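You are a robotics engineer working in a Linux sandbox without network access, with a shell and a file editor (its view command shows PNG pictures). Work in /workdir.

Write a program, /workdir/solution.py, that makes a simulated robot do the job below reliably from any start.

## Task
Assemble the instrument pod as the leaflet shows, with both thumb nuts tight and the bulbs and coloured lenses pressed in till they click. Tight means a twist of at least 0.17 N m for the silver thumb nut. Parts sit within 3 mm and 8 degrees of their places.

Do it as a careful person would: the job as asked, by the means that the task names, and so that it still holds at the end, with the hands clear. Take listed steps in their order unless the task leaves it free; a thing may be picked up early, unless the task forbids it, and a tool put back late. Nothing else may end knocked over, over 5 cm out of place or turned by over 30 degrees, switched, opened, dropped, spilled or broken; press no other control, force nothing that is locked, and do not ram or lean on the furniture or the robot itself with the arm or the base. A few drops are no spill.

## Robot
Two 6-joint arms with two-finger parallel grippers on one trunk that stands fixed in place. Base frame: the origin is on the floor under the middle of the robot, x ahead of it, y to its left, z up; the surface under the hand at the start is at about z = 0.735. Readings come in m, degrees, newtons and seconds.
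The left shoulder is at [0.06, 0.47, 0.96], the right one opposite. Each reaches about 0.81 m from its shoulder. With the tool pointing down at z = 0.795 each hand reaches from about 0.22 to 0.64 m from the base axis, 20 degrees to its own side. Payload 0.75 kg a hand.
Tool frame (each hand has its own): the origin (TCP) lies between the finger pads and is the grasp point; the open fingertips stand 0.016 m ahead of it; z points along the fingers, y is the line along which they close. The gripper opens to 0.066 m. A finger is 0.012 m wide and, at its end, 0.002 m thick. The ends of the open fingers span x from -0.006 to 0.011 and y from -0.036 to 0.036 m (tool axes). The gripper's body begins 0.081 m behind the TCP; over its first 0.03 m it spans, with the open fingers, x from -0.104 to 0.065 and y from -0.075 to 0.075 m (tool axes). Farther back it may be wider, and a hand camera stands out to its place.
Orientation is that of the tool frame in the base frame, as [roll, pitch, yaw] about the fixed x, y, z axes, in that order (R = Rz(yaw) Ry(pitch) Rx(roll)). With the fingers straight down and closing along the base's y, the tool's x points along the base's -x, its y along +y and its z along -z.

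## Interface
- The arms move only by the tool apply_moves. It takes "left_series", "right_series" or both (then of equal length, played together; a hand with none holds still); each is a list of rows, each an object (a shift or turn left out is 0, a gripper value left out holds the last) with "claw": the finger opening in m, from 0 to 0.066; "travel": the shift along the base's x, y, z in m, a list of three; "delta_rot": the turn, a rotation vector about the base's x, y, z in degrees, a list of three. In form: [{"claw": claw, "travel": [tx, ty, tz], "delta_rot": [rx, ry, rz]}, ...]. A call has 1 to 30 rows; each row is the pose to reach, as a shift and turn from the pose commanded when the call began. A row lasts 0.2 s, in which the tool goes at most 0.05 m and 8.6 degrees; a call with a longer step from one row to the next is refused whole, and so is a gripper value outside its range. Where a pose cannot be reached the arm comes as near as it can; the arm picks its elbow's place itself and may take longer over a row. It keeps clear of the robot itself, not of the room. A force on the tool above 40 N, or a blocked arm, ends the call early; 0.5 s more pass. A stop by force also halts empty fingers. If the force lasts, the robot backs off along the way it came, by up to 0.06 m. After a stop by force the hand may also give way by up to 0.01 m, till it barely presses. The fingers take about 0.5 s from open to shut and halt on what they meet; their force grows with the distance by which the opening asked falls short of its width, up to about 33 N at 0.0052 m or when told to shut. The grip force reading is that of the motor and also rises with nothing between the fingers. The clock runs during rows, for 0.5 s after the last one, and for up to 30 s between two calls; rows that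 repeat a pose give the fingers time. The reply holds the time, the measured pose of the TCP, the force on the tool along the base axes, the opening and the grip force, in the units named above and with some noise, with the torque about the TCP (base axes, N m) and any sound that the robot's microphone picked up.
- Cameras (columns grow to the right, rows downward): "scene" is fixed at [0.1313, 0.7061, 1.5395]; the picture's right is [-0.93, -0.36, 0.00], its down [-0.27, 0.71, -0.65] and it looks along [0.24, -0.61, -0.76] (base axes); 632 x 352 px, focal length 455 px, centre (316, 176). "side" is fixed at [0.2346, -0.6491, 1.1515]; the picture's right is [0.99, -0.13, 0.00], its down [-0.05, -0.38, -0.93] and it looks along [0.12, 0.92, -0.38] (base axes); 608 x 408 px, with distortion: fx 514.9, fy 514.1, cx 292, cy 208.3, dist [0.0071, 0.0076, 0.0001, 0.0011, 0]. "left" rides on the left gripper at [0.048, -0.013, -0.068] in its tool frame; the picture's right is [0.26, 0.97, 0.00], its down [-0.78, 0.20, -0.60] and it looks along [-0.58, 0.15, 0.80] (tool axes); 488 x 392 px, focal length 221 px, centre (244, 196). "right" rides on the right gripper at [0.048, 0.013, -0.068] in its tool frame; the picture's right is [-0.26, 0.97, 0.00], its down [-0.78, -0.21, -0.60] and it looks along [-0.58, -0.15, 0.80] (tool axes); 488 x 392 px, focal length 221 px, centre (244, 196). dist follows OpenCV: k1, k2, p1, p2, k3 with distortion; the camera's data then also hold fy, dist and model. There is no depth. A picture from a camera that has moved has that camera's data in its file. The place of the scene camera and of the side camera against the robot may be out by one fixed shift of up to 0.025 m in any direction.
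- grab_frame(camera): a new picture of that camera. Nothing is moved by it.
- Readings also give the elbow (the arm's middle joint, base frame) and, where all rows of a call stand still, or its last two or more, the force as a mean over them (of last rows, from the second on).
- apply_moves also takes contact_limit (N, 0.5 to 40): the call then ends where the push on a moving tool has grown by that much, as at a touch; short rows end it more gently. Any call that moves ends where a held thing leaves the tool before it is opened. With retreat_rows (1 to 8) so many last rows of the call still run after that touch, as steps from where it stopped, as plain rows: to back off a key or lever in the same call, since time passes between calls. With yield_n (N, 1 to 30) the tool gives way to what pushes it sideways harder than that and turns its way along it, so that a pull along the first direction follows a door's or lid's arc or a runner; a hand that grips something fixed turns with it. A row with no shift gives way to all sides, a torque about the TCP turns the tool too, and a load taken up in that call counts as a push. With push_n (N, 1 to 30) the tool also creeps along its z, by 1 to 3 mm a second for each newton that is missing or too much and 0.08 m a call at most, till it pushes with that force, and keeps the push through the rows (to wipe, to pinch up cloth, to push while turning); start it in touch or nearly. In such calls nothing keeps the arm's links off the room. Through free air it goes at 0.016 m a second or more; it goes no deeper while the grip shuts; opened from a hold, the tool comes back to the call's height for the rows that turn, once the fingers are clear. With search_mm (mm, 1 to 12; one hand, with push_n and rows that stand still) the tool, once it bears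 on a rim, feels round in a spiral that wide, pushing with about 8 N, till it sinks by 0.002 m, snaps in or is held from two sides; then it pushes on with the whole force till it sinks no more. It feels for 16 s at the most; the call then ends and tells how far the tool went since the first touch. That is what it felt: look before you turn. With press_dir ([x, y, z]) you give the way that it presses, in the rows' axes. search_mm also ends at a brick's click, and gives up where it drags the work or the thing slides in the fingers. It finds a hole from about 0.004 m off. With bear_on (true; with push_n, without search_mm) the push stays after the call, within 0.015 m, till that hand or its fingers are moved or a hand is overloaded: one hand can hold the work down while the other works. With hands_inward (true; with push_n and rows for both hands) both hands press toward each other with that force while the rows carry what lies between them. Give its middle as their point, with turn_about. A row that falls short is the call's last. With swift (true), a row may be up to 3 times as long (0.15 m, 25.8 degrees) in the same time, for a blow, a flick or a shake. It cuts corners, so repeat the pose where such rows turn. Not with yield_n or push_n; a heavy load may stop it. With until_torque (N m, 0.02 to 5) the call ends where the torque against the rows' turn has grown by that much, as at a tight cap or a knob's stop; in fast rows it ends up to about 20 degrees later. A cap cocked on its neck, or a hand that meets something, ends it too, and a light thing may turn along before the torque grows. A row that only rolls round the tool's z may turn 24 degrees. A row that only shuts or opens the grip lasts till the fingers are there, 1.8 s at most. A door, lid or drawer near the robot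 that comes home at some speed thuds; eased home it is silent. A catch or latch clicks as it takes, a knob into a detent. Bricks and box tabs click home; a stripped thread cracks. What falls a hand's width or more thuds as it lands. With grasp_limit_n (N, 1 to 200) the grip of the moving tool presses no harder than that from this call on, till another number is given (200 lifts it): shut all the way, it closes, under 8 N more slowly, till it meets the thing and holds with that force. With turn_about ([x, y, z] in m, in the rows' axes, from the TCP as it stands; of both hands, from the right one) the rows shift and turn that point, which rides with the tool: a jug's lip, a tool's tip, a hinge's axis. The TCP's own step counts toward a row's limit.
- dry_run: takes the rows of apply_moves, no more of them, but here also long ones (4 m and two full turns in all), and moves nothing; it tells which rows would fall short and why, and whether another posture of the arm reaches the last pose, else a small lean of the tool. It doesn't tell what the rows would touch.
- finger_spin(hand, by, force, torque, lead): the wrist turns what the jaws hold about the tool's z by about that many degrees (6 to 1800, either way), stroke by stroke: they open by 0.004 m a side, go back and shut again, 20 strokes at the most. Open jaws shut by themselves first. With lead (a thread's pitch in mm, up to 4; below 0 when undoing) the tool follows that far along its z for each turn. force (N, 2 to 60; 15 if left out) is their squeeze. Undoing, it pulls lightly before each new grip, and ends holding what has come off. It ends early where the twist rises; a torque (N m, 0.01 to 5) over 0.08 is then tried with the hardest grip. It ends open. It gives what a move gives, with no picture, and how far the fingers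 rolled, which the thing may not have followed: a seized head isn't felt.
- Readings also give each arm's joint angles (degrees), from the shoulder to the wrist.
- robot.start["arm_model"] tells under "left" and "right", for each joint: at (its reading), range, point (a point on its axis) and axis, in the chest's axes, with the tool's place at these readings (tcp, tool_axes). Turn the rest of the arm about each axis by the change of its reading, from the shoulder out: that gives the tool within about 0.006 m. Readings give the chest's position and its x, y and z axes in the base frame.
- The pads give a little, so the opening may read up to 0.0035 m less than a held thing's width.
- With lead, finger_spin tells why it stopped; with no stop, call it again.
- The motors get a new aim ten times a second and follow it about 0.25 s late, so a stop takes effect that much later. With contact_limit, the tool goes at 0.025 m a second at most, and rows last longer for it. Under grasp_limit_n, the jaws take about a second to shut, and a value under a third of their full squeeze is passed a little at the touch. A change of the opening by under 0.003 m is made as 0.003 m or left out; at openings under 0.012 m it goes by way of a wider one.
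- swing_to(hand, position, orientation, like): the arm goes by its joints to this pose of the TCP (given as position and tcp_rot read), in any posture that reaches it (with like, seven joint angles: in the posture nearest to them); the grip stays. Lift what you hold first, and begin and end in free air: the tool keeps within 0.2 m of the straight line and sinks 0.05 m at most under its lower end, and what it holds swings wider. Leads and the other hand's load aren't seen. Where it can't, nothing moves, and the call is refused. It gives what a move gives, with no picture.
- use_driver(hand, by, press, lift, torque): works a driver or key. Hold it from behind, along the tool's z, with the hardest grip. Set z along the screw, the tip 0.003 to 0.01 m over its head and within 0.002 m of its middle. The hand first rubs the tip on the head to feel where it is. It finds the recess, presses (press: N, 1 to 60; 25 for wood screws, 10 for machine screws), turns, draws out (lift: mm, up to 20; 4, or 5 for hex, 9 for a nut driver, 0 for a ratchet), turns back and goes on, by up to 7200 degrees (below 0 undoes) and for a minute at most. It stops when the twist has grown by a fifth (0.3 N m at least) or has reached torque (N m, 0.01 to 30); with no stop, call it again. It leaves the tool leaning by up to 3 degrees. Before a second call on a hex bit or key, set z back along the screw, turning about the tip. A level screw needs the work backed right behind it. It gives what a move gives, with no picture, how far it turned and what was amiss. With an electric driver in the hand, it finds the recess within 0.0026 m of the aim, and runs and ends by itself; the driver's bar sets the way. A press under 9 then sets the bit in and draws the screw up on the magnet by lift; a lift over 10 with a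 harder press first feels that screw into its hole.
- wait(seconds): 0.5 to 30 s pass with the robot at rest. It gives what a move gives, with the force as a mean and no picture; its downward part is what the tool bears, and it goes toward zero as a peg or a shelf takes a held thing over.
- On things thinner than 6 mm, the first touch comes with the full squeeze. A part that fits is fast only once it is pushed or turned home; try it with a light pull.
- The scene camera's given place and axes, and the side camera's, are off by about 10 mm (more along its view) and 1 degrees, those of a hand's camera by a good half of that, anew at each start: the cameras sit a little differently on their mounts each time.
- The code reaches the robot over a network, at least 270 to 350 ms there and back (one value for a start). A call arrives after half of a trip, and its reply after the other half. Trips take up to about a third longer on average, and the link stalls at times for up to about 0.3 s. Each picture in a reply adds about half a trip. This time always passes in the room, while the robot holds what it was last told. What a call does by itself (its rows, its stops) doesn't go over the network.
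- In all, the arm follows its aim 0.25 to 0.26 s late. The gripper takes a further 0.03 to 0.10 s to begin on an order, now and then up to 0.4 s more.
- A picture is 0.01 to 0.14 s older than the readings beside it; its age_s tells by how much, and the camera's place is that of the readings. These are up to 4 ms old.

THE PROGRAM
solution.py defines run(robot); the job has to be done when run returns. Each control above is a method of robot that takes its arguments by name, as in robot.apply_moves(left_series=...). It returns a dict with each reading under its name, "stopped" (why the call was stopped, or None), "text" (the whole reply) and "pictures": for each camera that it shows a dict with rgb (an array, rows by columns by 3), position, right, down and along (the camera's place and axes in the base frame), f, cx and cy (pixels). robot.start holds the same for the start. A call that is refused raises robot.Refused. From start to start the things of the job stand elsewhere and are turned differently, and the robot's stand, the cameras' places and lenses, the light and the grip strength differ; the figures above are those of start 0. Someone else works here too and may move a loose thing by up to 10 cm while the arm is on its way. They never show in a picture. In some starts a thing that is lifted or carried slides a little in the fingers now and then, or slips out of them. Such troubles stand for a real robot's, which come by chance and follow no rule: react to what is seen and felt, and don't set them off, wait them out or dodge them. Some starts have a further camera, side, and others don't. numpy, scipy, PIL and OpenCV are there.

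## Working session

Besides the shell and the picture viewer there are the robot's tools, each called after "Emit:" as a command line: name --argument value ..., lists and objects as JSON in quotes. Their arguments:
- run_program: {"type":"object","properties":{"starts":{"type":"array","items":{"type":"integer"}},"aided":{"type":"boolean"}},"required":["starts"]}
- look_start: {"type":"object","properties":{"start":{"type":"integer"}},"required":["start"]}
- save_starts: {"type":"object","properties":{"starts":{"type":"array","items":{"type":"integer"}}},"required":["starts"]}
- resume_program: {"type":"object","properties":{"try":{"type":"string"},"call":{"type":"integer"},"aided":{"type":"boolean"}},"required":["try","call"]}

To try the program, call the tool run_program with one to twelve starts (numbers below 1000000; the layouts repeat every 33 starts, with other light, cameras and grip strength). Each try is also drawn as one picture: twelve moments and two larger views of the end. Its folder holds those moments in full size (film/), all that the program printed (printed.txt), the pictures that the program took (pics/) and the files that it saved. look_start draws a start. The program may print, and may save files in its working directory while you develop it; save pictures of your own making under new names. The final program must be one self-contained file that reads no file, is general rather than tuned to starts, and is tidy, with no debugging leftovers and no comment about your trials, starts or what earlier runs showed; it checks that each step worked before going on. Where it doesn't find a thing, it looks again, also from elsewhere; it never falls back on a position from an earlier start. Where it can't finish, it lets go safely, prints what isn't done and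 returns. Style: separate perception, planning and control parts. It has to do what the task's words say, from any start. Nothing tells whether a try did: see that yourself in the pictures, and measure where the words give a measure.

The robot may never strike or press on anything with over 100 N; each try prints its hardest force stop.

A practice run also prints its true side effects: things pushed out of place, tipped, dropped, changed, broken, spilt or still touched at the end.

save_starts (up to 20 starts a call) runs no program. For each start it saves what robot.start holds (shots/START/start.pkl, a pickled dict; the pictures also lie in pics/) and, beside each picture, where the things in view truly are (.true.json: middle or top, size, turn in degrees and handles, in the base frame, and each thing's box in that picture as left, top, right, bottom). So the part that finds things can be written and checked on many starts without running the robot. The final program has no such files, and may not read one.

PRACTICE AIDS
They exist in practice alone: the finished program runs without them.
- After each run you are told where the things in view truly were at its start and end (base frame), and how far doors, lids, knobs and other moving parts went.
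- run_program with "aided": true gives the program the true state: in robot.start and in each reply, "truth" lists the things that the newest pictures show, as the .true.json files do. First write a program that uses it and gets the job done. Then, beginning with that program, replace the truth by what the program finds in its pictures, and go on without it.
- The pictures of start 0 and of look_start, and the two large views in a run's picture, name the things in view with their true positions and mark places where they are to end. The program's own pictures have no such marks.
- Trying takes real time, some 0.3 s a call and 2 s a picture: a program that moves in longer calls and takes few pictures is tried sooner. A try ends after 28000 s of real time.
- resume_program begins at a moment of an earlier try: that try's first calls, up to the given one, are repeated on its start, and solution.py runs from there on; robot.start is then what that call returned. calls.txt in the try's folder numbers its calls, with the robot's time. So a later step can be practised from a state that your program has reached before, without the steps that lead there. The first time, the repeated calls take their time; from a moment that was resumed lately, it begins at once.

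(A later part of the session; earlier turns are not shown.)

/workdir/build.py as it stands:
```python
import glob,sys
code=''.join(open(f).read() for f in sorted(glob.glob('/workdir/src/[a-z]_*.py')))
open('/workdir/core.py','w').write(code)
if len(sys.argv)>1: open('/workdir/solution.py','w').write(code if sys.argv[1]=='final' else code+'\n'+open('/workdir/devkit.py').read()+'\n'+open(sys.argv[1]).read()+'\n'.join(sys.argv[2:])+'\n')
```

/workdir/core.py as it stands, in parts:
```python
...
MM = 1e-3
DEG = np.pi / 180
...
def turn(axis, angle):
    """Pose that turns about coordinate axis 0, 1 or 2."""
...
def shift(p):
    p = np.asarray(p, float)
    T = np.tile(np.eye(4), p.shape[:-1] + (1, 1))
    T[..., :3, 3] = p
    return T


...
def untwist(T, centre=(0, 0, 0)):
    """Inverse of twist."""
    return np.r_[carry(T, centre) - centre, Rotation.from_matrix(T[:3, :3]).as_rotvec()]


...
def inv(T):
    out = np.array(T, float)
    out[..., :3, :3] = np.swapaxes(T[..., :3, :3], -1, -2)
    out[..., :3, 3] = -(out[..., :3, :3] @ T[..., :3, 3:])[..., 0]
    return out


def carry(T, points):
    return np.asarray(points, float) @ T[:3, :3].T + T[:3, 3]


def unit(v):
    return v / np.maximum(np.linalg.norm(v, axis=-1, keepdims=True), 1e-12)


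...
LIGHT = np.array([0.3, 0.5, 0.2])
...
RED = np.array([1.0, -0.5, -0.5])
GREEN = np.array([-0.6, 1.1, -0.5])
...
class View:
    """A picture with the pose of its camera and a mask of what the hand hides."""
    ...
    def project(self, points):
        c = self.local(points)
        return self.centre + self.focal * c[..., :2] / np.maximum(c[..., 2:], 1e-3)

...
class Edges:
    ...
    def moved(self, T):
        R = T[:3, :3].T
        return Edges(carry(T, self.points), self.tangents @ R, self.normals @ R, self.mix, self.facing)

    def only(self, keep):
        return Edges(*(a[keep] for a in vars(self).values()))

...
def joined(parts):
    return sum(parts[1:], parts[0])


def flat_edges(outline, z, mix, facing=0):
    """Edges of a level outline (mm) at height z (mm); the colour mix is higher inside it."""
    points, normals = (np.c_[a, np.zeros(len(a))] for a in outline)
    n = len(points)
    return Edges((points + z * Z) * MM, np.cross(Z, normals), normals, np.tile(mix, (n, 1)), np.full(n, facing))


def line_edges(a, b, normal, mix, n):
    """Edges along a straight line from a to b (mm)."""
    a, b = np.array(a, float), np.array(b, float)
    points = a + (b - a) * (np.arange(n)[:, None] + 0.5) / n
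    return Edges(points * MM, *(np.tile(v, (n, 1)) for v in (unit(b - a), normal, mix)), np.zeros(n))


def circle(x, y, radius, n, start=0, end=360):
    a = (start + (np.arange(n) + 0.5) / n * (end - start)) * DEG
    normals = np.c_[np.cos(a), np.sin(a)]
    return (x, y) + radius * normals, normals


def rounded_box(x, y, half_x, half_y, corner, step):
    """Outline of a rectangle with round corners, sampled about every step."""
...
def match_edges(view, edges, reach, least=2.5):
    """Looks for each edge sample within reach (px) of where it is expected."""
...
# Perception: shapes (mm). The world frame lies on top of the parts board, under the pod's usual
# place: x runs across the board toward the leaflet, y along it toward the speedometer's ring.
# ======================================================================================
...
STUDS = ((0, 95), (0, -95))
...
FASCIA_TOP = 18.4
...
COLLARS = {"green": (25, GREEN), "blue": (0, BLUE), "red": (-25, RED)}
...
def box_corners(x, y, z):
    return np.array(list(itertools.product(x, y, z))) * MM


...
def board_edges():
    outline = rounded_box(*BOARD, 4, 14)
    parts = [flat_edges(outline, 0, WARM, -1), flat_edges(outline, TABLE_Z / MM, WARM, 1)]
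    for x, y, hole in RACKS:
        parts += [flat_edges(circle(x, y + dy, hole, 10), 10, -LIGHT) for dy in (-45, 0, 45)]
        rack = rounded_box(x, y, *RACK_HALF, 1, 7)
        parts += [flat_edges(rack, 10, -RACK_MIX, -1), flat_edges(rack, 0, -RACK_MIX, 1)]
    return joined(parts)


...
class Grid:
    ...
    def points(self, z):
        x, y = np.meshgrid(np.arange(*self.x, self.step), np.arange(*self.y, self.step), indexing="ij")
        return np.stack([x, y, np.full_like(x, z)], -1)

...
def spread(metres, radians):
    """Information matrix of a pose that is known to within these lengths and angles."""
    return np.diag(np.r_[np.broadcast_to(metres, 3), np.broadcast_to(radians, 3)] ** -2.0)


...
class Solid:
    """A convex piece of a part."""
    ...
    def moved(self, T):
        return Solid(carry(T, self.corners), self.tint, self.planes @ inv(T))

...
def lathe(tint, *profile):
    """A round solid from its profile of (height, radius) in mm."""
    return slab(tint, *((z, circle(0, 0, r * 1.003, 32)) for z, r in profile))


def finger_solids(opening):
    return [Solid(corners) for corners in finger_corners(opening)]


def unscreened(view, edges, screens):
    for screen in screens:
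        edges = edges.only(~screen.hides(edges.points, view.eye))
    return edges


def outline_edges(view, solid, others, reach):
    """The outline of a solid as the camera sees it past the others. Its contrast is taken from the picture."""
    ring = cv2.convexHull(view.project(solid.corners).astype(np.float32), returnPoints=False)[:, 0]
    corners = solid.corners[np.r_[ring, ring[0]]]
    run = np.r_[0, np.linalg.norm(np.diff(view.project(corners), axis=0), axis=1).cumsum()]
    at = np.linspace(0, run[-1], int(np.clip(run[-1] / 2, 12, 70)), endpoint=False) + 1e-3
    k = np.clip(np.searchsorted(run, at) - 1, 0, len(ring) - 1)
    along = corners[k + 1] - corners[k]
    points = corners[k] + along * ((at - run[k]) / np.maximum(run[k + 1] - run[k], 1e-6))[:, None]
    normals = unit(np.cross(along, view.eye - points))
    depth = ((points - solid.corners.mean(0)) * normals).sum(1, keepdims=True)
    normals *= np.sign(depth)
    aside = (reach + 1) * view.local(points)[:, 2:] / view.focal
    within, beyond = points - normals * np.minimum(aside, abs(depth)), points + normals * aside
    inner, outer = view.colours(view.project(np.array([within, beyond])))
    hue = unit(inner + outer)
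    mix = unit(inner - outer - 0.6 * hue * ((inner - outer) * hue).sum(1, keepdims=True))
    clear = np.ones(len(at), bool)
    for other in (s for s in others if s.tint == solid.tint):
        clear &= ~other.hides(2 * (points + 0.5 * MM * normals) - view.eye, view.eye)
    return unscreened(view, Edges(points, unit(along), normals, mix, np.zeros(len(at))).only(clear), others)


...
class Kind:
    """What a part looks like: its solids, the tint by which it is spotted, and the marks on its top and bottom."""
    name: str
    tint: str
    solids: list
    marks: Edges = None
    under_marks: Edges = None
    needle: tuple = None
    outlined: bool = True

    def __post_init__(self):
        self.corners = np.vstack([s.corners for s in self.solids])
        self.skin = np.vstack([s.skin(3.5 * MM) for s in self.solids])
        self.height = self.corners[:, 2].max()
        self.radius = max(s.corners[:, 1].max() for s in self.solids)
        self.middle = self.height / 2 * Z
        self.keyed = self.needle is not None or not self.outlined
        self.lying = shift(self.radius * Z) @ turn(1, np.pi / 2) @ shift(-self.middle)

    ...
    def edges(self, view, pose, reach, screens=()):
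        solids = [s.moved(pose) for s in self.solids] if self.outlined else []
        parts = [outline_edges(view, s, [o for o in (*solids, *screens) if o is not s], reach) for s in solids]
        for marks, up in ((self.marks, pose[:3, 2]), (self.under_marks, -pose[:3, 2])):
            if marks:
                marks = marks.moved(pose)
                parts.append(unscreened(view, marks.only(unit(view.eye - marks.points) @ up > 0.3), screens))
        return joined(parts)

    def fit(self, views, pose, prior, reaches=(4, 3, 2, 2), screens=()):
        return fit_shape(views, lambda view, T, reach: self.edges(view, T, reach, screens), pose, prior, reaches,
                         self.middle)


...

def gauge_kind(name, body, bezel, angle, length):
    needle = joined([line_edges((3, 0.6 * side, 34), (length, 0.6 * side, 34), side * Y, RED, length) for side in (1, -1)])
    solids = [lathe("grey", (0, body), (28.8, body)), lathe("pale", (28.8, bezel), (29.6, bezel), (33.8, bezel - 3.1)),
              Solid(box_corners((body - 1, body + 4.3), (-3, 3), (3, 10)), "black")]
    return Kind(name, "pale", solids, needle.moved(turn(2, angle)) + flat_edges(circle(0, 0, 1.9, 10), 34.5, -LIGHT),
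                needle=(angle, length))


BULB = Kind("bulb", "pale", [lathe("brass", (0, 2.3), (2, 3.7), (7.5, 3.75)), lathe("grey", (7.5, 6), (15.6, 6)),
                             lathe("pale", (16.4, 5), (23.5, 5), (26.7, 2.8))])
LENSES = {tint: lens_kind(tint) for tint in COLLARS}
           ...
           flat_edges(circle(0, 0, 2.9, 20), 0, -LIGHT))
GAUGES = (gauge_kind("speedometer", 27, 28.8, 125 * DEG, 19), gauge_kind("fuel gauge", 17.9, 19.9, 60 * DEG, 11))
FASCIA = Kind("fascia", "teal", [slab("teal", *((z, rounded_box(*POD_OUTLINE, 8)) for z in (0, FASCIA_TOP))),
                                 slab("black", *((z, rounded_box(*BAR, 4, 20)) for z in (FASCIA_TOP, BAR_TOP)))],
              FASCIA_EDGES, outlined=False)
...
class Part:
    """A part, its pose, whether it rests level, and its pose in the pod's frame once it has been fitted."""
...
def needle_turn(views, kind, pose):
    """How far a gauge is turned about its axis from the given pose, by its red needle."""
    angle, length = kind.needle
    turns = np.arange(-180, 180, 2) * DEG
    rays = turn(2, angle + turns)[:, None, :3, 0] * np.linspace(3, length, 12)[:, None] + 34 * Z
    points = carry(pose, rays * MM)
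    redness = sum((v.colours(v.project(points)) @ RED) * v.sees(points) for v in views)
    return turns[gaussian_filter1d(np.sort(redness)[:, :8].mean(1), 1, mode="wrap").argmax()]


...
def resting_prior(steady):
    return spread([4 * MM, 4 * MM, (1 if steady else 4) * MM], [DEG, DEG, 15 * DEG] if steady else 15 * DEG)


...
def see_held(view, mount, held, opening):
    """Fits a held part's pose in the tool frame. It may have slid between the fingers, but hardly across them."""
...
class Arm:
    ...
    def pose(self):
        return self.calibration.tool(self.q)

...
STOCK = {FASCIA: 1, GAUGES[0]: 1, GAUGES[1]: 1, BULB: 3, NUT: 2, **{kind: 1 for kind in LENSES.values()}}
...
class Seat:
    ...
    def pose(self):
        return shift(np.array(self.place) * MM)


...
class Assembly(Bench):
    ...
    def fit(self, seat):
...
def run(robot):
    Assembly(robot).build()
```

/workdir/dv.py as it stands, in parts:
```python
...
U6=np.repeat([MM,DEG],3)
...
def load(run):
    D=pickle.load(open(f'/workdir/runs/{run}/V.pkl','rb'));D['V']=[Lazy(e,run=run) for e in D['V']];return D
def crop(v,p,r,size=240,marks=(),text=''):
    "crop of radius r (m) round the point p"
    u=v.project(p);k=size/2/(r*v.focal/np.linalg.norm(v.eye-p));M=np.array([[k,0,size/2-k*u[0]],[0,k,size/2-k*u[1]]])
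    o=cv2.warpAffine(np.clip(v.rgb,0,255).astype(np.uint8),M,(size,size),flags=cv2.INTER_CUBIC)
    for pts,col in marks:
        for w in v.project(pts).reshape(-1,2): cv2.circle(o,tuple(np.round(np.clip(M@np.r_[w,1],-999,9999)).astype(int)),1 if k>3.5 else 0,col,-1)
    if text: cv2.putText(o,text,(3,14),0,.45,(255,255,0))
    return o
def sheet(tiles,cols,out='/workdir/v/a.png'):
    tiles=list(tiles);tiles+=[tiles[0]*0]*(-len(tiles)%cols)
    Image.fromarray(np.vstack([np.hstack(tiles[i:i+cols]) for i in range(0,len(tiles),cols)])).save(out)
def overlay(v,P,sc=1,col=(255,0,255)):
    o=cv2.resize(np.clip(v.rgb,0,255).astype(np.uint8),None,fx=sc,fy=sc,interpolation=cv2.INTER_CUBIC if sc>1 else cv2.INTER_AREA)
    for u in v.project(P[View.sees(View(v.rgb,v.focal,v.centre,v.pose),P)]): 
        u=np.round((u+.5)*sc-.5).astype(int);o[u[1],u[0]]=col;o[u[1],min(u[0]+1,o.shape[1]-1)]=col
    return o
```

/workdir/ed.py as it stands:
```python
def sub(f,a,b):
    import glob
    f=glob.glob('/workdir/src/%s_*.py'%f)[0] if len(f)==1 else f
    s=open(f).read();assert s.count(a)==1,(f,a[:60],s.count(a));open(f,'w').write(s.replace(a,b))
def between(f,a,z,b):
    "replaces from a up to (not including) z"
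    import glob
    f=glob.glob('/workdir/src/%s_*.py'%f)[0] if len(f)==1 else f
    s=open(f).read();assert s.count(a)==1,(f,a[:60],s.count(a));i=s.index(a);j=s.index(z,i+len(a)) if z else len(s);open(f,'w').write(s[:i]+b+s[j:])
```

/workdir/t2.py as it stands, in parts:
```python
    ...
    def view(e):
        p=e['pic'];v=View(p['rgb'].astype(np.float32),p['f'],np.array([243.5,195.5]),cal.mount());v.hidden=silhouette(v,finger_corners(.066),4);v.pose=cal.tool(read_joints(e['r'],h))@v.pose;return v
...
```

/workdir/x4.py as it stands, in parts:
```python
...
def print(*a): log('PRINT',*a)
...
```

View /workdir/v/a.png

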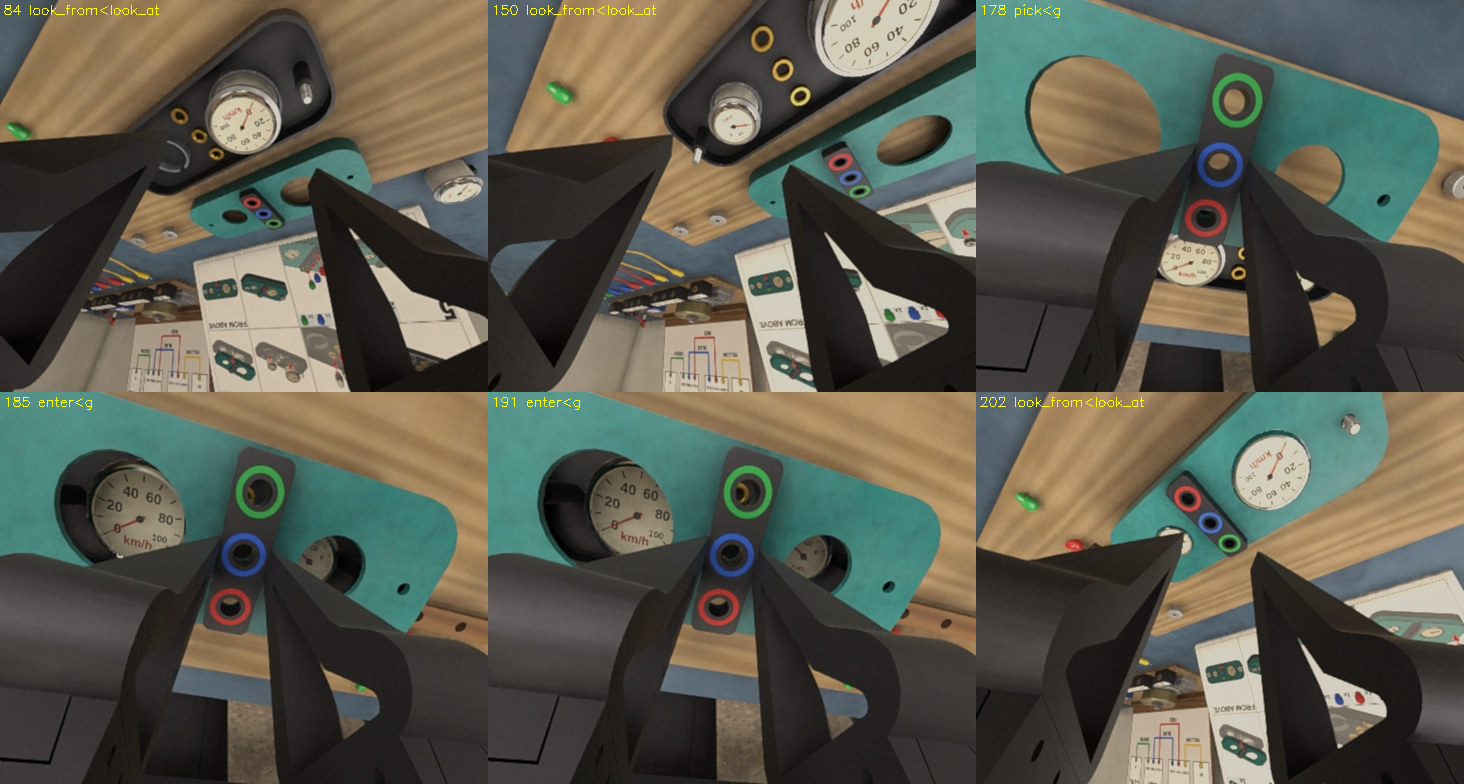

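```bash
cd /workdir && cat > a.py <<'E'
from dv import *
D=load('017_start4')
def gk(name, body, bezel, ring, dial, angle, length):
    needle = joined([line_edges((3, 0.6 * side, 34), (length, 0.6 * side, 34), side * Y, RED, length) for side in (1, -1)])
    solids = [lathe("grey", (0, body), (26.5, body)), lathe("grey", (26.5, bezel), (29.4, bezel)), lathe("pale", (29.4, ring), (33.7, ring)),
              Solid(box_corners((body - 1, body + 4.3), (-3, 3), (3, 10)), "black")]
    return Kind(name, "pale", solids, needle.moved(turn(2, angle)) + flat_edges(circle(0, 0, 1.9, 10), 34.5, -LIGHT)+flat_edges(circle(0,0,dial,40),33.6,LIGHT),
                needle=(angle, length))
K=[gk('s',27,28.8,25.4,23.8,125*DEG,19),gk('f',17.9,20.1,16.2,14.6,60*DEG,11)]
T=[]
parts={n:p for n,p,_,_ in D['CK'][0]['parts']}
def show(views,k,pose,prior,screens=()):
    f=K[k].fit(views,pose,prior,(6,4,3,2,2,2),screens)
    print('%.2f/%d'%(f.share,f.good),untwist(f.pose@inv(pose),carry(pose,K[k].middle))/U6,f.pose[:3,3]/MM)
    for v in views:
        m=match_edges(v,flat_edges(circle(0,0,[23.8,14.6][k],40),33.6,LIGHT).moved(f.pose),3);print('   dial',np.median(m.offset/np.linalg.norm(m.slope,axis=1))/MM,len(m.index))
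        T.append(crop(v,carry(f.pose,K[k].middle),(.045,.036)[k],300,[(K[k].edges(v,f.pose,2,screens).points,(255,0,255))]))
V=lambda a,b:[e for e in D['V'] if a<=e['call']<=b]
show([e['v'] for e in V(55,63)],0,parts['speedometer'],resting_prior(True))
show([e['v'] for e in V(85,92)],1,parts['fuel gauge'],resting_prior(True))
for c,k in ((68,0),(97,1)):
    e=V(c,c)[0];w=View(e['v'].rgb,221.3,e['v'].centre,inv(e['tool'])@e['v'].pose)
    show([w],k,V(66 if c==68 else 95,c)[0]['held'][1],spread([4*MM,MM,4*MM],[3*DEG,8*DEG,3*DEG]),finger_solids(e['opening']))
show([V(84,84)[0]['v']],0,shift([0,.045,.003]),resting_prior(True))
show([V(150,150)[0]['v']],1,shift([0,-.053,.003]),resting_prior(True))
sheet(T,5)
E
python3 a.py
```

```text
0.46/318 [ 0.31 -1.17  1.03 -1.39 -0.75  1.36] [ 89.19 198.     0.39]
   dial 1.3475917467168506 38
   dial 1.402225409784715 35
   dial -0.576079552676046 40
0.50/336 [-0.53 -2.09  0.09  1.13 -1.25 -0.76] [191.24 180.15  -9.46]
   dial 0.4960616587115652 32
   dial 1.1695002454615655 36
   dial 1.0675831045656878 38
0.59/132 [ 0.16 -0.33  0.57  0.91  1.    2.2 ] [ 3.76 -0.45 35.24]
   dial -0.33154991020038554 40
0.51/109 [-1.47 -0.99 -0.21  1.63  1.75  0.53] [17.25 -0.85 27.44]
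   dial 0.1529731262104769 38
0.65/147 [-0.3   0.19  1.91  1.37  0.89  0.62] [-0.57 45.59  4.92]
   dial -0.2753510234526868 40
0.72/157 [ 0.15 -1.31  0.03  0.73  0.1   2.  ] [  0.12 -54.1    3.03]
   dial -0.2210390811991897 40
```

View /workdir/v/a.png

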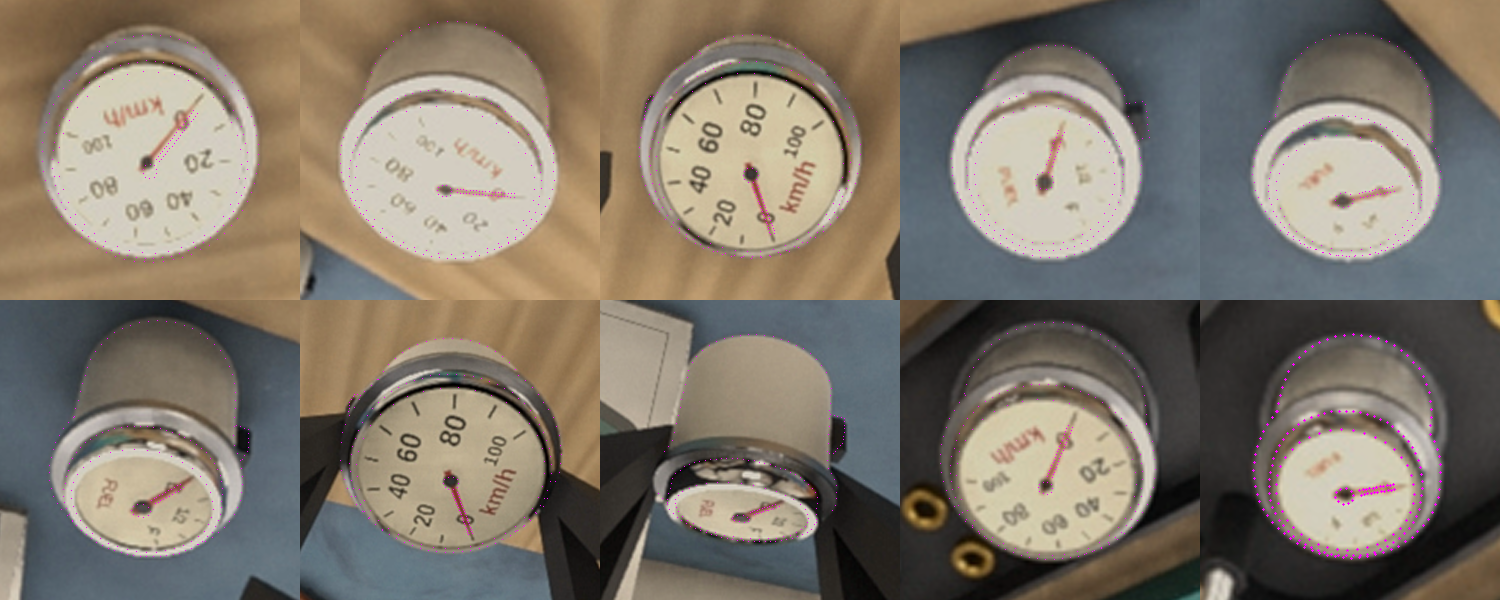

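```bash
cd /workdir && cat > a.py <<'E'
from dv import *
def gk(k,p):
    body,bezel,ring,z0,z1,z2,zn=p;angle,length=((125*DEG,19),(60*DEG,11))[k]
    needle = joined([line_edges((3, 0.6 * side, zn), (length, 0.6 * side, zn), side * Y, RED, length) for side in (1, -1)])
    solids = [lathe("grey", (0, body), (z0, body)), lathe("pale", (z0, bezel), (z1, bezel)), lathe("pale", (z1, ring), (z2, ring)),
              Solid(box_corners((body - 1, body + 4.3), (-3, 3), (3, 10)), "black")]
    K=Kind.__new__(Kind);K.solids=solids;K.outlined=True;K.marks=needle.moved(turn(2, angle)) + flat_edges(circle(0, 0, 1.9, 10), zn+.5, -LIGHT);K.under_marks=None;K.middle=.017*Z
    return K
G=[[],[]]
for run in('017_start4','016_start4','016_start1','017_start1'):
    D=load(run);parts={n:p for n,p,_,_ in D['CK'][0]['parts']};V=D['V']
    for k,n in enumerate(('speedometer','fuel gauge')):
        i=[i for i,e in enumerate(V) if e['held'] and e['held'][0]==n]
        if not i: continue
        i=i[0];e=V[i+1];pose=V[i]['tool']@V[i]['held'][1]
        G[k].append([[V[j]['v'] for j in(i-3,i-2,i-1)],pose,resting_prior(False),()])
        w=View(e['v'].rgb,221.3,e['v'].centre,inv(e['tool'])@e['v'].pose)
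        G[k].append([[w],V[i]['held'][1],spread([4*MM,MM,4*MM],[1.5*DEG,1.5*DEG,3*DEG]),finger_solids(e['opening'])])
for k,p in enumerate((np.array([27,28.8,25.4,26.5,29.4,33.7,34]),np.array([17.9,20.1,16.2,26.5,29.4,33.7,34]))):
    def ev(p,show=False):
        K=gk(k,p);tot=0
        for g in G[k]:
            f=K.fit(g[0],g[1],g[2],(4,3,2,2) if show else (2,2),g[3])
            if show: print('  %.2f/%d'%(f.share,f.good),untwist(f.pose@inv(g[1]),carry(g[1],K.middle))/U6);g[1]=f.pose
            ms=[match_edges(v,K.edges(v,f.pose,2,g[3]),2) for v in g[0]]
            tot+=sum(np.exp(-.5*(m.offset/.6)**2).sum() for m in ms)/sum(m.expected for m in ms)
        return tot/len(G[k])
    best=ev(p,True)
    for st in(.8,.4,.4,.2):
        for j in range(len(p)):
            for s in(1,-1):
                while True:
                    q=p.copy();q[j]+=s*st*(.5 if j<3 else 1);v=ev(q)
                    if v>best+5e-4: best,p=v,q
                    else: break
        print(k,p,best)
    ev(p,True)
E
time python3 a.py
```

```text
  0.49/216 [ 0.04  0.01  0.01 -0.3   0.13  0.16]
  0.80/120 [ 0.4  -0.46  0.32  0.42 -0.11  2.19]
  0.70/308 [-0.01  0.01  0.23 -0.22  0.21  0.58]
  0.21/31 [-0.62 -0.47  1.22 -0.04 -2.13  1.67]
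  0.71/314 [0.01 0.11 0.26 0.83 0.24 0.32]
  0.21/32 [ 0.08 -0.49 -1.12  0.38  1.38  1.69]
  0.76/333 [-0.09  0.07  0.48  0.74  0.86  0.56]
  0.88/106 [-1.15  0.29  3.12 -0.4  -0.67 -0.4 ]
0 [27.  28.8 25.4 28.9 29.4 33.7 34. ] 0.5609991352887158
0 [27.  28.8 25.4 28.9 29.4 34.1 34. ] 0.5622638845827355
0 [26.6 28.8 25.4 28.9 29.4 34.1 34. ] 0.5686220084963571
0 [26.6 28.8 25.5 28.9 29.6 34.1 34. ] 0.573095789660479
  0.58/259 [-0.01 -0.21 -0.35 -0.54 -0.18 -1.12]
  0.83/122 [ 0.43 -0.12 -0.03 -0.27  0.19  0.17]
  0.74/329 [-0.01 -0.16 -0.31 -0.27 -0.15 -0.87]
  0.27/40 [-0.25  0.05  0.46 -0.06  1.26 -1.1 ]
  0.80/351 [-0.15 -0.02 -0.22 -0.4   0.25 -0.09]
  0.18/26 [ 0.28  0.12 -0.01 -0.55  1.14  1.93]
  0.83/358 [-0.04 -0.06 -0.46 -0.59 -0.44 -0.34]
  0.87/109 [-0.06 -0.02  0.2   0.1   0.    0.1 ]
  0.62/280 [ 0.25 -0.02  0.46  0.18  2.18  5.11]
  0.65/106 [-1.64 -0.82  0.3   0.23  3.23 -3.32]
  0.66/261 [-0.05 -0.05  0.21 -0.31  0.72  1.4 ]
  0.17/18 [ 0.05 -0.5  -0.04  0.18 -0.29  0.47]
  0.57/249 [0.28 0.06 0.15 0.01 0.97 2.49]
  0.18/28 [-0.53 -0.48  1.83 -0.52 -2.11  1.28]
  0.65/281 [ 0.23  0.07  0.04 -0.27  1.15  4.35]
  0.63/93 [-0.5   0.58  0.28 -0.96  0.4  -1.99]
1 [17.9 19.7 16.2 26.5 29.4 33.7 33.2] 0.5062646315870467
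1 [18.1 19.7 16.2 26.5 29.  33.3 33.2] 0.5161756798349907
1 [18.1 19.7 16.2 26.5 29.  33.3 33.2] 0.5161756798349907
1 [18.  19.7 16.2 26.5 29.  33.3 33.2] 0.5176139415154201
  0.63/281 [-0.13  0.08  0.49 -0.36 -1.18 -1.55]
  0.65/108 [ 0.19 -0.12 -1.1   2.18 -1.39  3.88]
  0.77/300 [-0.08  0.    0.88 -0.62  0.82  1.66]
  0.16/17 [-0.01 -0.35 -0.48 -0.35  0.3   0.16]
  0.71/311 [-0.32 -0.03  0.72 -0.13 -1.2  -1.95]
  0.19/30 [-0.7  -0.15  1.04  0.43 -1.79 -0.04]
  0.77/333 [-0.18 -0.06  0.89 -0.38 -0.25 -0.  ]
  0.66/100 [ 0.05 -0.11 -0.56  1.9  -1.09  3.74]
real	0m16.709s
user	0m16.761s
sys	0m0.112s
```

```bash
cd /workdir && cat > b.py <<'E'
from dv import *
import sys
exec(open('a.py').read().split('G=[[],[]]')[0])
D=load('017_start4');V=lambda c:[e for e in D['V'] if e['call']==c][0]
p=np.array([18,19.9,16.2,26.5,29.3,33.6,33.4]);K=gk(1,p);T=[]
e=V(97);w=View(e['v'].rgb,221.3,e['v'].centre,inv(e['tool'])@e['v'].pose)
f=K.fit([w],V(95)['held'][1],spread([4*MM,MM,4*MM],[1*DEG,1*DEG,3*DEG]),(4,3,2,2,2),finger_solids(e['opening']));print(f.share,untwist(f.pose@inv(V(95)['held'][1]),carry(f.pose,K.middle))/U6)
g=K.fit([V(92)['v'],V(88)['v'],V(86)['v']],V(95)['tool']@V(95)['held'][1],resting_prior(True));print(g.share)
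for v,P,s in((w,f.pose,finger_solids(e['opening'])),(V(92)['v'],g.pose,())):
    E=K.edges(v,P,2,s);m=match_edges(v,E,2);good=m.points[abs(m.offset)<.8]
    T.append(crop(v,carry(P,K.middle),.028,640,[(E.points,(255,0,0)),(good,(0,255,0))]))
sheet(T,2)
E
python3 b.py
```

```text
0.6335403726708074 [-1.63 -0.71 -0.    1.08  2.56 -1.52]
0.6584269662921348
```

View /workdir/v/a.png

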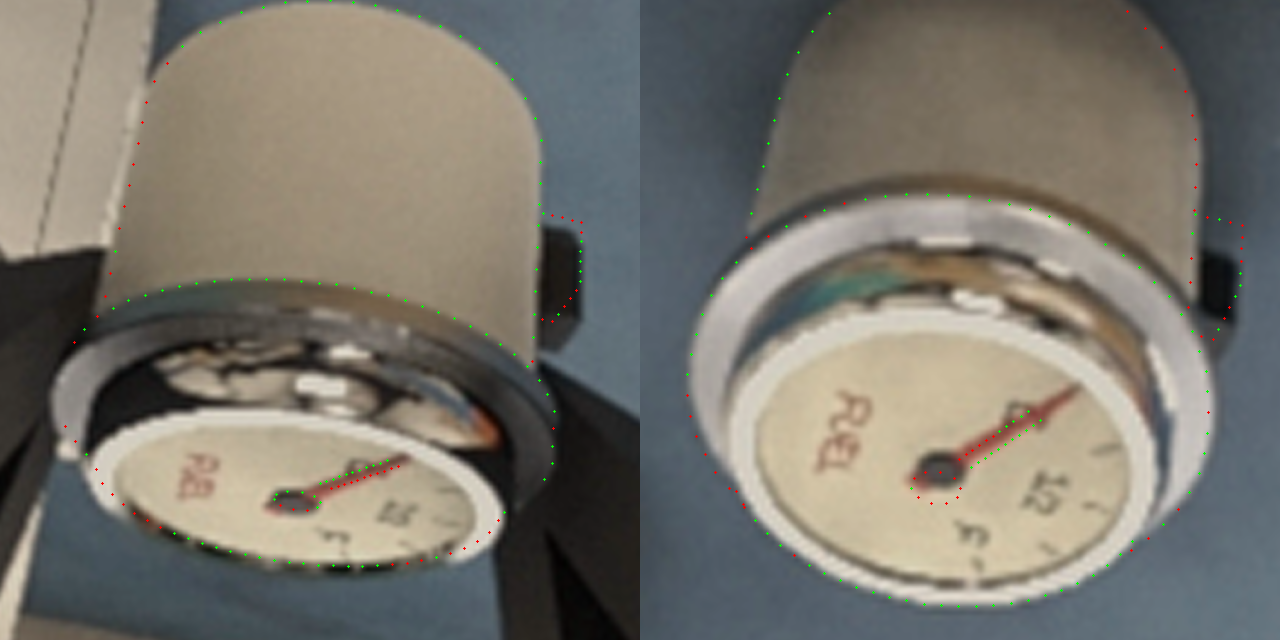

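```bash
cd /workdir && sed -i 's/lathe("pale", (z0/lathe("grey", (z0/; s/lathe("pale", (z1/lathe("grey", (z1/; s/(3, 10))/(k0, k1))/; s/z2,zn=p/z2,zn,k0,k1=p/; s/33.7,34\])/33.7,33,5,13])/g' a.py && python3 - <<'E'
s=open('/workdir/a.py').read()
s=s.replace("        w=View(e['v']","        if run[:3]=='016': continue\n        w=View(e['v']")
open('/workdir/a.py','w').write(s)
E
time python3 a.py
```

```text
  0.55/219 [ 0.06  0.01  0.25  0.18 -0.23 -1.6 ]
  0.82/114 [ 0.25 -0.37  0.24  0.6   0.79  2.61]
  0.78/310 [-0.01 -0.04  0.5  -0.03  0.14 -0.6 ]
  0.79/319 [-0.01  0.13  0.36  0.55 -0.29  0.35]
  0.79/315 [-0.03  0.11  0.33  0.78  0.03  0.5 ]
  0.86/108 [-1.04  0.21  2.98  0.11 -0.08 -0.21]
0 [27.  28.8 25.4 27.3 29.4 33.7 33.   5.8 13. ] 0.6896562412483127
0 [27.2 28.8 25.4 27.3 29.  33.7 33.   6.2 13. ] 0.6943907869337202
0 [27.  28.8 25.2 27.3 29.  33.7 33.   6.2 13. ] 0.6964020022319034
0 [27.  28.7 25.2 27.3 29.  33.7 33.   6.2 13. ] 0.6970480290820346
  0.56/223 [-0.03 -0.13  0.27  0.05  0.24  0.24]
  0.88/120 [ 0.17 -0.01 -0.44 -0.16 -0.33  0.07]
  0.76/304 [ 0.01 -0.06  0.26  0.21 -0.04  0.04]
  0.82/329 [-0.05 -0.09  0.26 -0.21 -0.15 -0.06]
  0.81/324 [-0.08 -0.06  0.43 -0.41 -0.2  -0.21]
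  0.87/110 [ 0.2  -0.03 -0.56 -0.18 -0.28 -0.03]
  0.68/262 [-0.12 -0.03  0.75  0.5   1.13 -0.57]
  0.63/88 [-1.53 -0.84 -0.47  1.16  4.71 -2.91]
  0.77/274 [-0.11 -0.03  0.26 -0.04  0.11  0.7 ]
  0.63/233 [-0.04  0.05  0.37 -0.43  0.15  0.76]
  0.75/276 [-0.03 -0.04  0.44  0.16  0.14 -0.61]
  0.65/81 [-0.48  0.45 -0.16  1.7   1.03  2.95]
1 [17.9 19.7 15.8 27.3 29.4 33.7 33.   5.  14.6] 0.6549720532414727
1 [17.9 19.7 15.8 26.9 29.  33.7 32.6  5.  14.2] 0.6630731138706137
1 [17.9 19.7 15.8 26.9 29.  33.7 32.6  5.  14.2] 0.6630731138706137
1 [17.9 19.8 15.8 26.9 28.8 33.7 32.6  5.  14.2] 0.6666218291328382
  0.70/267 [-0.08  0.05  0.47 -0.54 -0.46  0.47]
  0.66/94 [ 0.02 -0.21 -0.68 -0.11  1.77 -0.14]
  0.82/287 [-0.07 -0.02  0.76 -0.65  1.22  1.83]
  0.72/268 [-0.2  -0.08  0.74  0.11 -0.18 -0.44]
  0.85/315 [-0.07 -0.07  0.57 -0.31  0.13  0.31]
  0.70/88 [ 0.01 -0.01 -0.44  0.9   0.56  0.83]
real	0m19.238s
user	0m19.245s
sys	0m0.112s
```

```bash
cd /workdir && cp -r src src_017 && cat > a.py <<'E'
from ed import *
# --- outlines: merged solids
sub('e','''def outline_edges(view, solid, others, reach):
    """The outline of a solid as the camera sees it past the others. Its contrast is taken from the picture."""''',
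'''def outline_edges(view, solid, others, alike, reach):
    """A solid's outline as the camera sees it past the others, and not against those that look alike.

    Its contrast is taken from the picture.
    """''')
sub('e','for other in (s for s in others if s.tint == solid.tint):','for other in alike:')
sub('e','''    needle: tuple = None
    outlined: bool = True
''','''    needle: tuple = None
    outlined: bool = True
    banded: bool = False
''')
between('e','        solids = [s.moved(pose) for s in self.solids] if self.outlined else []','        return joined(parts)',
'''        solids, parts = [s.moved(pose) for s in self.solids] if self.outlined else [], []
        for solid in solids:
            others = [s for s in solids if s is not solid]
            parts.append(outline_edges(view, solid, [*others, *screens], [] if self.banded else others, reach))
        for marks, up in ((self.marks, pose[:3, 2]), (self.under_marks, -pose[:3, 2])):
            if marks:
                marks = marks.moved(pose)
                rays = unit(view.eye - marks.points)
                plain = (rays @ up > 0.3) & ((marks.facing <= 0) | ((rays * marks.normals).sum(1) > 0.3))
                parts.append(unscreened(view, marks.only(plain), screens))
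''')
between('e','def gauge_kind(','BULB = Kind(','''def gauge_kind(name, body, angle, length):
    needle = joined([line_edges((3, 0.6 * side, DIAL), (length, 0.6 * side, DIAL), side * Y, RED, length)
                     for side in (1, -1)])
    solids = [lathe("grey", (0, body), (27, body)), lathe("grey", (27, body + 1.8), (29, body + 1.8)),
              lathe("pale", (29, body - 1.95), (33.7, body - 1.95)),
              Solid(box_corners((body - 1, body + 4.3), (-3, 3), (5.5, 13.5)), "black")]
    hub = flat_edges(circle(0, 0, 1.9, 10), DIAL + 0.5, -LIGHT)
    return Kind(name, "pale", solids, needle.moved(turn(2, angle)) + hub, needle=(angle, length))


DIAL = 32.8
''')
sub('e','lathe("pale", (16.4, 5), (23.5, 5), (26.7, 2.8))])','lathe("pale", (16.4, 5), (23.5, 5), (26.7, 2.8))], banded=True)')
sub('e','GAUGES = (gauge_kind("speedometer", 27, 28.8, 125 * DEG, 19), gauge_kind("fuel gauge", 17.9, 19.9, 60 * DEG, 11))','GAUGES = (gauge_kind("speedometer", 27, 125 * DEG, 19), gauge_kind("fuel gauge", 17.9, 60 * DEG, 11))')
sub('e','np.linspace(3, length, 12)[:, None] + 34 * Z','np.linspace(3, length, 12)[:, None] + DIAL * Z')
E
python3 a.py && python3 build.py && cat > b.py <<'E'
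from dv import *
D=load('017_start4');T=[]
for e in D['V']:
    if e['held'] and e['call']<200:
        K={k.name:k for k in STOCK}[e['held'][0]];mount=inv(e['tool'])@e['v'].pose
        if e['by'].startswith('pick') and ('last' not in globals() or last is not K): anchor=e['held'][1]
        last=K
        w=View(e['v'].rgb,221.3,e['v'].centre,mount)
        f=K.fit([w],anchor,spread([1.5*MM,.5*MM,MM],1.5*DEG),(4,3,2,2),finger_solids(e['opening']))
        g=see_held(e['v'],mount,Part(K,anchor),e['opening'])
        print(e['call'],e['by'],K.name,'%.2f/%d'%(f.share,f.good),untwist(f.pose@inv(anchor),carry(anchor,K.middle))/U6,'%.2f'%g.share,untwist(g.pose@inv(anchor),carry(anchor,K.middle))/U6)
        if e['call'] in(178,180,185,189): 
            E=K.edges(w,g.pose,2,finger_solids(e['opening']));m=match_edges(w,E,2)
            o=overlay(w,E.points,1,(255,0,0))
            for u in w.project(m.points[abs(m.offset)<.8]).round().astype(int): o[u[1],u[0]:u[0]+2]=(255,255,0)
            T.append(o)
sheet(T,2)
E
python3 b.py
```

```text
66 pick<g speedometer 0.81/109 [ 0.29 -0.41 -0.16  0.39  0.94  2.08] 0.81 [ 0.29 -0.41 -0.16  0.39  0.94  2.08]
68 pick<g speedometer 0.85/113 [ 0.36 -0.41 -0.25  0.44  0.66  2.33] 0.85 [ 0.36 -0.41 -0.25  0.44  0.66  2.33]
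70 watch_pod<bring speedometer 0.80/105 [ 0.59 -0.5  -0.44 -0.33  0.36  1.65] 0.80 [ 0.59 -0.5  -0.44 -0.33  0.36  1.65]
73 enter<g speedometer 0.83/112 [ 0.58 -0.57 -0.74  0.25  0.36  1.68] 0.83 [ 0.58 -0.57 -0.74  0.25  0.36  1.68]
78 <lambda><g speedometer 0.81/108 [ 0.1  -0.3  -0.3  -0.53 -0.86  1.59] 0.81 [ 0.1  -0.3  -0.3  -0.53 -0.86  1.59]
95 pick<g fuel gauge 0.39/52 [-0.41 -0.88 -0.42  1.09 -0.72 -1.31] 0.63 [-1.54 -0.97 -0.69  0.97  6.06 -3.07]
97 pick<g fuel gauge 0.58/80 [-1.48 -0.64 -0.36  2.21  4.16 -2.34] 0.58 [-1.48 -0.64 -0.36  2.21  4.16 -2.34]
102 watch_pod<bring fuel gauge 0.56/77 [-1.34 -1.04 -0.74  1.14  5.15 -2.95] 0.56 [-1.34 -1.04 -0.74  1.14  5.15 -2.95]
105 enter<g fuel gauge 0.53/73 [-1.36 -1.05 -0.92  1.06  5.26 -2.85] 0.53 [-1.36 -1.05 -0.92  1.06  5.26 -2.85]
111 <lambda><g fuel gauge 0.47/65 [-1.11 -0.85 -0.86  2.07  4.24 -0.47] 0.47 [-1.11 -0.85 -0.86  2.07  4.24 -0.47]
113 enter<g fuel gauge 0.52/71 [-1.4  -1.04 -0.74  1.28  5.09 -2.77] 0.52 [-1.4  -1.04 -0.74  1.28  5.09 -2.77]
118 <lambda><g fuel gauge 0.49/66 [-0.98 -1.19 -1.25  2.6   4.66 -1.04] 0.49 [-0.98 -1.19 -1.25  2.6   4.66 -1.04]
120 enter<g fuel gauge 0.53/73 [-1.44 -1.06 -0.61  1.82  4.48 -2.76] 0.53 [-1.44 -1.06 -0.61  1.82  4.48 -2.76]
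125 <lambda><g fuel gauge 0.45/61 [-1.09 -0.99 -0.98  2.45  4.15 -0.69] 0.45 [-1.09 -0.99 -0.98  2.45  4.15 -0.69]
127 enter<g fuel gauge 0.51/70 [-1.43 -1.1  -0.82  1.79  3.78 -2.46] 0.51 [-1.43 -1.1  -0.82  1.79  3.78 -2.46]
131 <lambda><g fuel gauge 0.43/59 [-1.18 -1.07 -0.87  2.52  3.93 -1.35] 0.43 [-1.18 -1.07 -0.87  2.52  3.93 -1.35]
133 enter<g fuel gauge 0.47/65 [-1.49 -1.1  -0.65  1.46  4.33 -2.43] 0.47 [-1.49 -1.1  -0.65  1.46  4.33 -2.43]
137 <lambda><g fuel gauge 0.49/66 [-1.24 -0.96 -0.72  2.35  3.57 -1.38] 0.49 [-1.24 -0.96 -0.72  2.35  3.57 -1.38]
139 enter<g fuel gauge 0.48/65 [-1.48 -1.08 -0.7   1.38  4.02 -2.27] 0.48 [-1.48 -1.08 -0.7   1.38  4.02 -2.27]
145 <lambda><g fuel gauge 0.54/74 [-1.39 -0.86 -0.62  1.86  2.98 -1.49] 0.54 [-1.39 -0.86 -0.62  1.86  2.98 -1.49]
176 pick<g fascia 0.68/128 [ 0.19 -0.91 -1.53  0.22 -0.11  0.14] 0.68 [ 0.19 -0.91 -1.53  0.22 -0.11  0.14]
178 pick<g fascia 0.59/110 [ 0.   -0.8  -0.75 -0.28  0.01  0.19] 0.59 [ 0.   -0.8  -0.75 -0.28  0.01  0.19]
180 watch_pod<bring fascia 0.66/123 [ 0.05 -0.84 -1.06 -0.07 -0.01  0.15] 0.66 [ 0.05 -0.84 -1.06 -0.07 -0.01  0.15]
182 look_from<watch_pod fascia 0.67/124 [ 0.04 -0.84 -0.95 -0.24  0.    0.15] 0.67 [ 0.04 -0.84 -0.95 -0.24  0.    0.15]
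185 enter<g fascia 0.69/129 [-0.47 -0.94  1.3   0.38 -0.53 -0.04] 0.69 [-0.47 -0.94  1.3   0.38 -0.53 -0.04]
189 <lambda><g fascia 0.63/119 [-0.46 -1.28  0.88  1.78 -0.58  0.07] 0.63 [-0.46 -1.28  0.88  1.78 -0.58  0.07]
191 enter<g fascia 0.64/121 [-0.47 -1.22  1.06  1.75 -0.46  0.08] 0.64 [-0.47 -1.22  1.06  1.75 -0.46  0.08]
196 <lambda><g fascia 0.60/113 [-0.45 -1.3   0.67  2.27 -0.14  0.15] 0.60 [-0.45 -1.3   0.67  2.27 -0.14  0.15]
```

View /workdir/v/a.png

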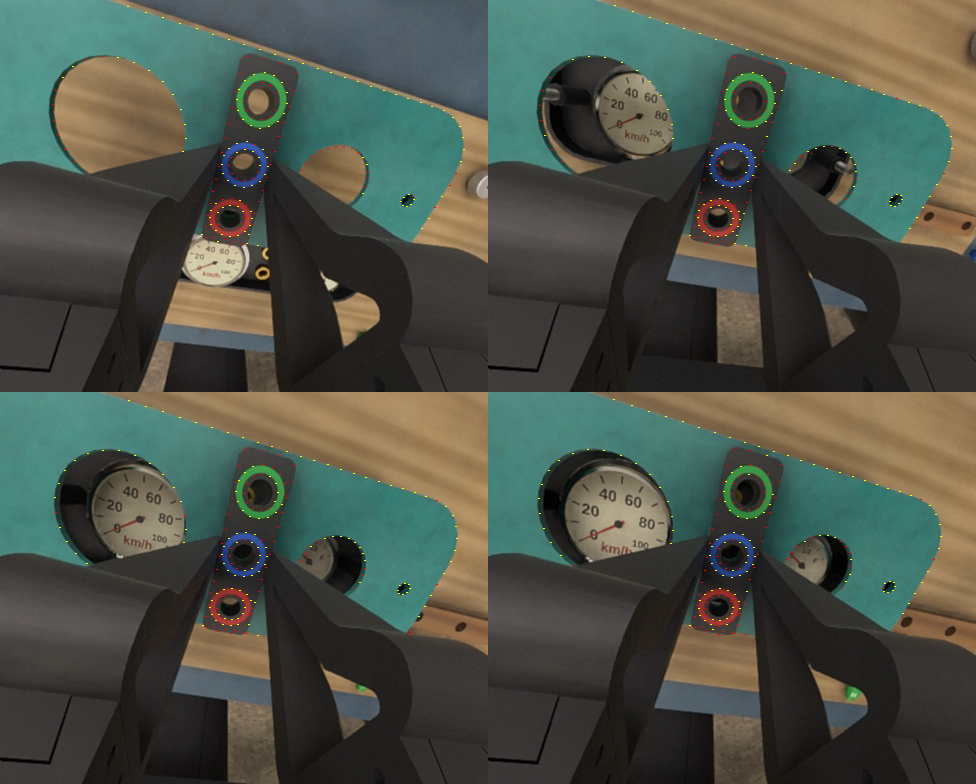

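```bash
cd /workdir && cat > a.py <<'E'
from dv import *
import core
names='bx by bc btop ro ri h1 h2 sh barY z0 ox oy'.split()
p=np.array([38.6,10.2,4,28.7,9.5,6.4,26.4,17.2,3.2,-8,0,43,112.])
def fe(p):
    bx,by,bc,bt,ro,ri,h1,h2,sh,Yb,z0,ox,oy=p;bar=rounded_box(0,Yb,bx,by,bc,6);O=rounded_box(0,0,ox,oy,27,6)
    parts = [flat_edges(O, FASCIA_TOP, GREEN, -1),flat_edges(O, z0, GREEN, 1),flat_edges(bar, bt, -GREEN, -1), flat_edges(bar, FASCIA_TOP, -GREEN, 1)]
    parts += [flat_edges(circle(0, y, r, 28), FASCIA_TOP, -GREEN) for y, r in ((45,h1),(-53,h2))]
    parts += [flat_edges(circle(x, y, sh, 8), FASCIA_TOP, -LIGHT) for x, y in STUDS]
    for x, mix in COLLARS.values(): parts += [flat_edges(circle(x, Yb, ro, 16), bt, mix),flat_edges(circle(x, Yb, ri, 12), bt, -mix)]
    return joined(parts)
G=[]
for run in('017_start4','017_start1','016_start4','016_start1'):
    D=load(run);V=D['V'];I=[i for i,e in enumerate(V) if e['held'] and e['held'][0]=='fascia']
    if not I: continue
    i=I[0];G.append([[V[j]['v'] for j in(i-3,i-2,i-1)],V[i]['tool']@V[i]['held'][1],resting_prior(False),()])
    for i in I[1:3]:
        e=V[i];G.append([[View(e['v'].rgb,221.3,e['v'].centre,inv(e['tool'])@e['v'].pose)],e['held'][1],resting_prior(False),finger_solids(e['opening'])])
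def ev(p,show=False):
    FASCIA.marks=fe(p);tot=0
    for g in G:
        f=FASCIA.fit(g[0],g[1],g[2],(6,4,3,2,2) if show else (2,),g[3])
        if show: print('  %.2f/%d'%(f.share,f.good),untwist(f.pose@inv(g[1]),carry(g[1],FASCIA.middle))/U6,f.pose[2,3]/MM if not g[3] else '');g[1]=f.pose
        ms=[match_edges(v,FASCIA.edges(v,f.pose,2,g[3]),2) for v in g[0]]
        tot+=sum(np.exp(-.5*(m.offset/.6)**2).sum() for m in ms)/sum(m.expected for m in ms)
    return tot/len(G)
best=ev(p,True)
for st in(.8,.4,.4,.2,.1):
    for j in range(len(p)):
        for s in(1,-1):
            while True:
                q=p.copy();q[j]+=s*st;v=ev(q)
                if v>best+5e-4: best,p=v,q
                else: break
    print(dict(zip(names,p.round(1).tolist())),best)
ev(p,True)
E
time python3 a.py
```

```text
  0.59/389 [-0.12  0.07 -0.24 -0.02 -0.21  0.05] -1.4682158172635758
  0.66/122 [-0.07 -0.02  0.21 -0.11  0.08  0.03] 
  0.68/127 [-0.    0.04 -0.1   0.05  0.06 -0.07] 
  0.71/517 [-0.03  0.1  -0.02 -0.06  0.07  0.02] 0.6822666072849699
  0.49/93 [-0.06 -0.08  0.39  0.25  0.02 -0.04] 
  0.51/97 [-0.12  0.    0.16  0.07  0.22 -0.02] 
  0.77/502 [-0.05  0.01  0.01 -0.    0.07 -0.01] -0.6924305610976124
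  0.63/121 [-0.04  0.05  0.    0.05  0.17  0.01] 
  0.62/120 [ 0.02  0.05 -0.27  0.06 -0.76  0.06] 
  0.81/559 [-0.01 -0.02  0.07  0.04  0.08  0.01] 0.9640549311176096
  0.55/102 [-0.15 -0.25  0.57  0.5   0.59  0.09] 
  0.53/100 [-0.12 -0.03  0.1   0.07  0.2   0.02] 
{'bx': 38.6, 'by': 11.0, 'bc': 3.2, 'btop': 28.7, 'ro': 9.5, 'ri': 7.2, 'h1': 26.4, 'h2': 17.2, 'sh': 3.2, 'barY': -8.0, 'z0': 0.8, 'ox': 43.0, 'oy': 112.8} 0.5809370288074217
{'bx': 39.0, 'by': 11.0, 'bc': 3.6, 'btop': 28.7, 'ro': 9.5, 'ri': 6.8, 'h1': 26.8, 'h2': 17.6, 'sh': 3.6, 'barY': -8.0, 'z0': 1.2, 'ox': 43.0, 'oy': 112.0} 0.6691013381254063
{'bx': 39.0, 'by': 10.6, 'bc': 3.2, 'btop': 28.3, 'ro': 9.5, 'ri': 6.8, 'h1': 26.8, 'h2': 17.6, 'sh': 3.6, 'barY': -8.0, 'z0': 1.2, 'ox': 43.0, 'oy': 112.0} 0.6725982886200383
{'bx': 39.0, 'by': 10.8, 'bc': 3.4, 'btop': 28.5, 'ro': 9.3, 'ri': 6.8, 'h1': 26.6, 'h2': 17.6, 'sh': 3.4, 'barY': -8.0, 'z0': 1.2, 'ox': 42.8, 'oy': 112.0} 0.7356589352903491
{'bx': 38.8, 'by': 10.8, 'bc': 3.4, 'btop': 28.5, 'ro': 9.3, 'ri': 6.8, 'h1': 26.5, 'h2': 17.6, 'sh': 3.4, 'barY': -8.0, 'z0': 1.2, 'ox': 42.8, 'oy': 112.0} 0.7380126285160062
  0.57/377 [-0.03  0.14  0.3  -0.09 -0.04  0.01] -1.1690585988949276
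  0.86/156 [ 0.1  -0.05 -0.18  0.02  0.33  0.  ] 
  0.89/162 [ 0.1  -0.06 -0.18  0.01  0.33  0.05] 
  0.71/515 [-0.11 -0.2   0.08  0.13 -0.14 -0.02] 0.7596953790125007
  0.88/162 [ 0.09  0.3  -0.55 -0.24  0.58  0.06] 
  0.88/161 [ 0.18  0.33 -0.82 -0.46 -0.04  0.05] 
  0.70/442 [ 0.08  0.28  0.08 -0.21 -0.06 -0.11] -0.6102818952909247
  0.87/163 [ 0.09 -0.06 -0.08 -0.09  0.07  0.  ] 
  0.88/166 [ 0.05  0.   -0.01 -0.09  0.3   0.01] 
  0.85/581 [-0.01  0.15  0.18 -0.1  -0.29 -0.02] 1.140755316766586
  0.86/157 [ 0.12  0.36 -0.71 -0.4   0.17  0.04] 
  0.90/164 [ 0.18  0.37 -0.81 -0.49  0.07 -0.01] 
real	0m6.765s
user	0m6.798s
sys	0m0.123s
```

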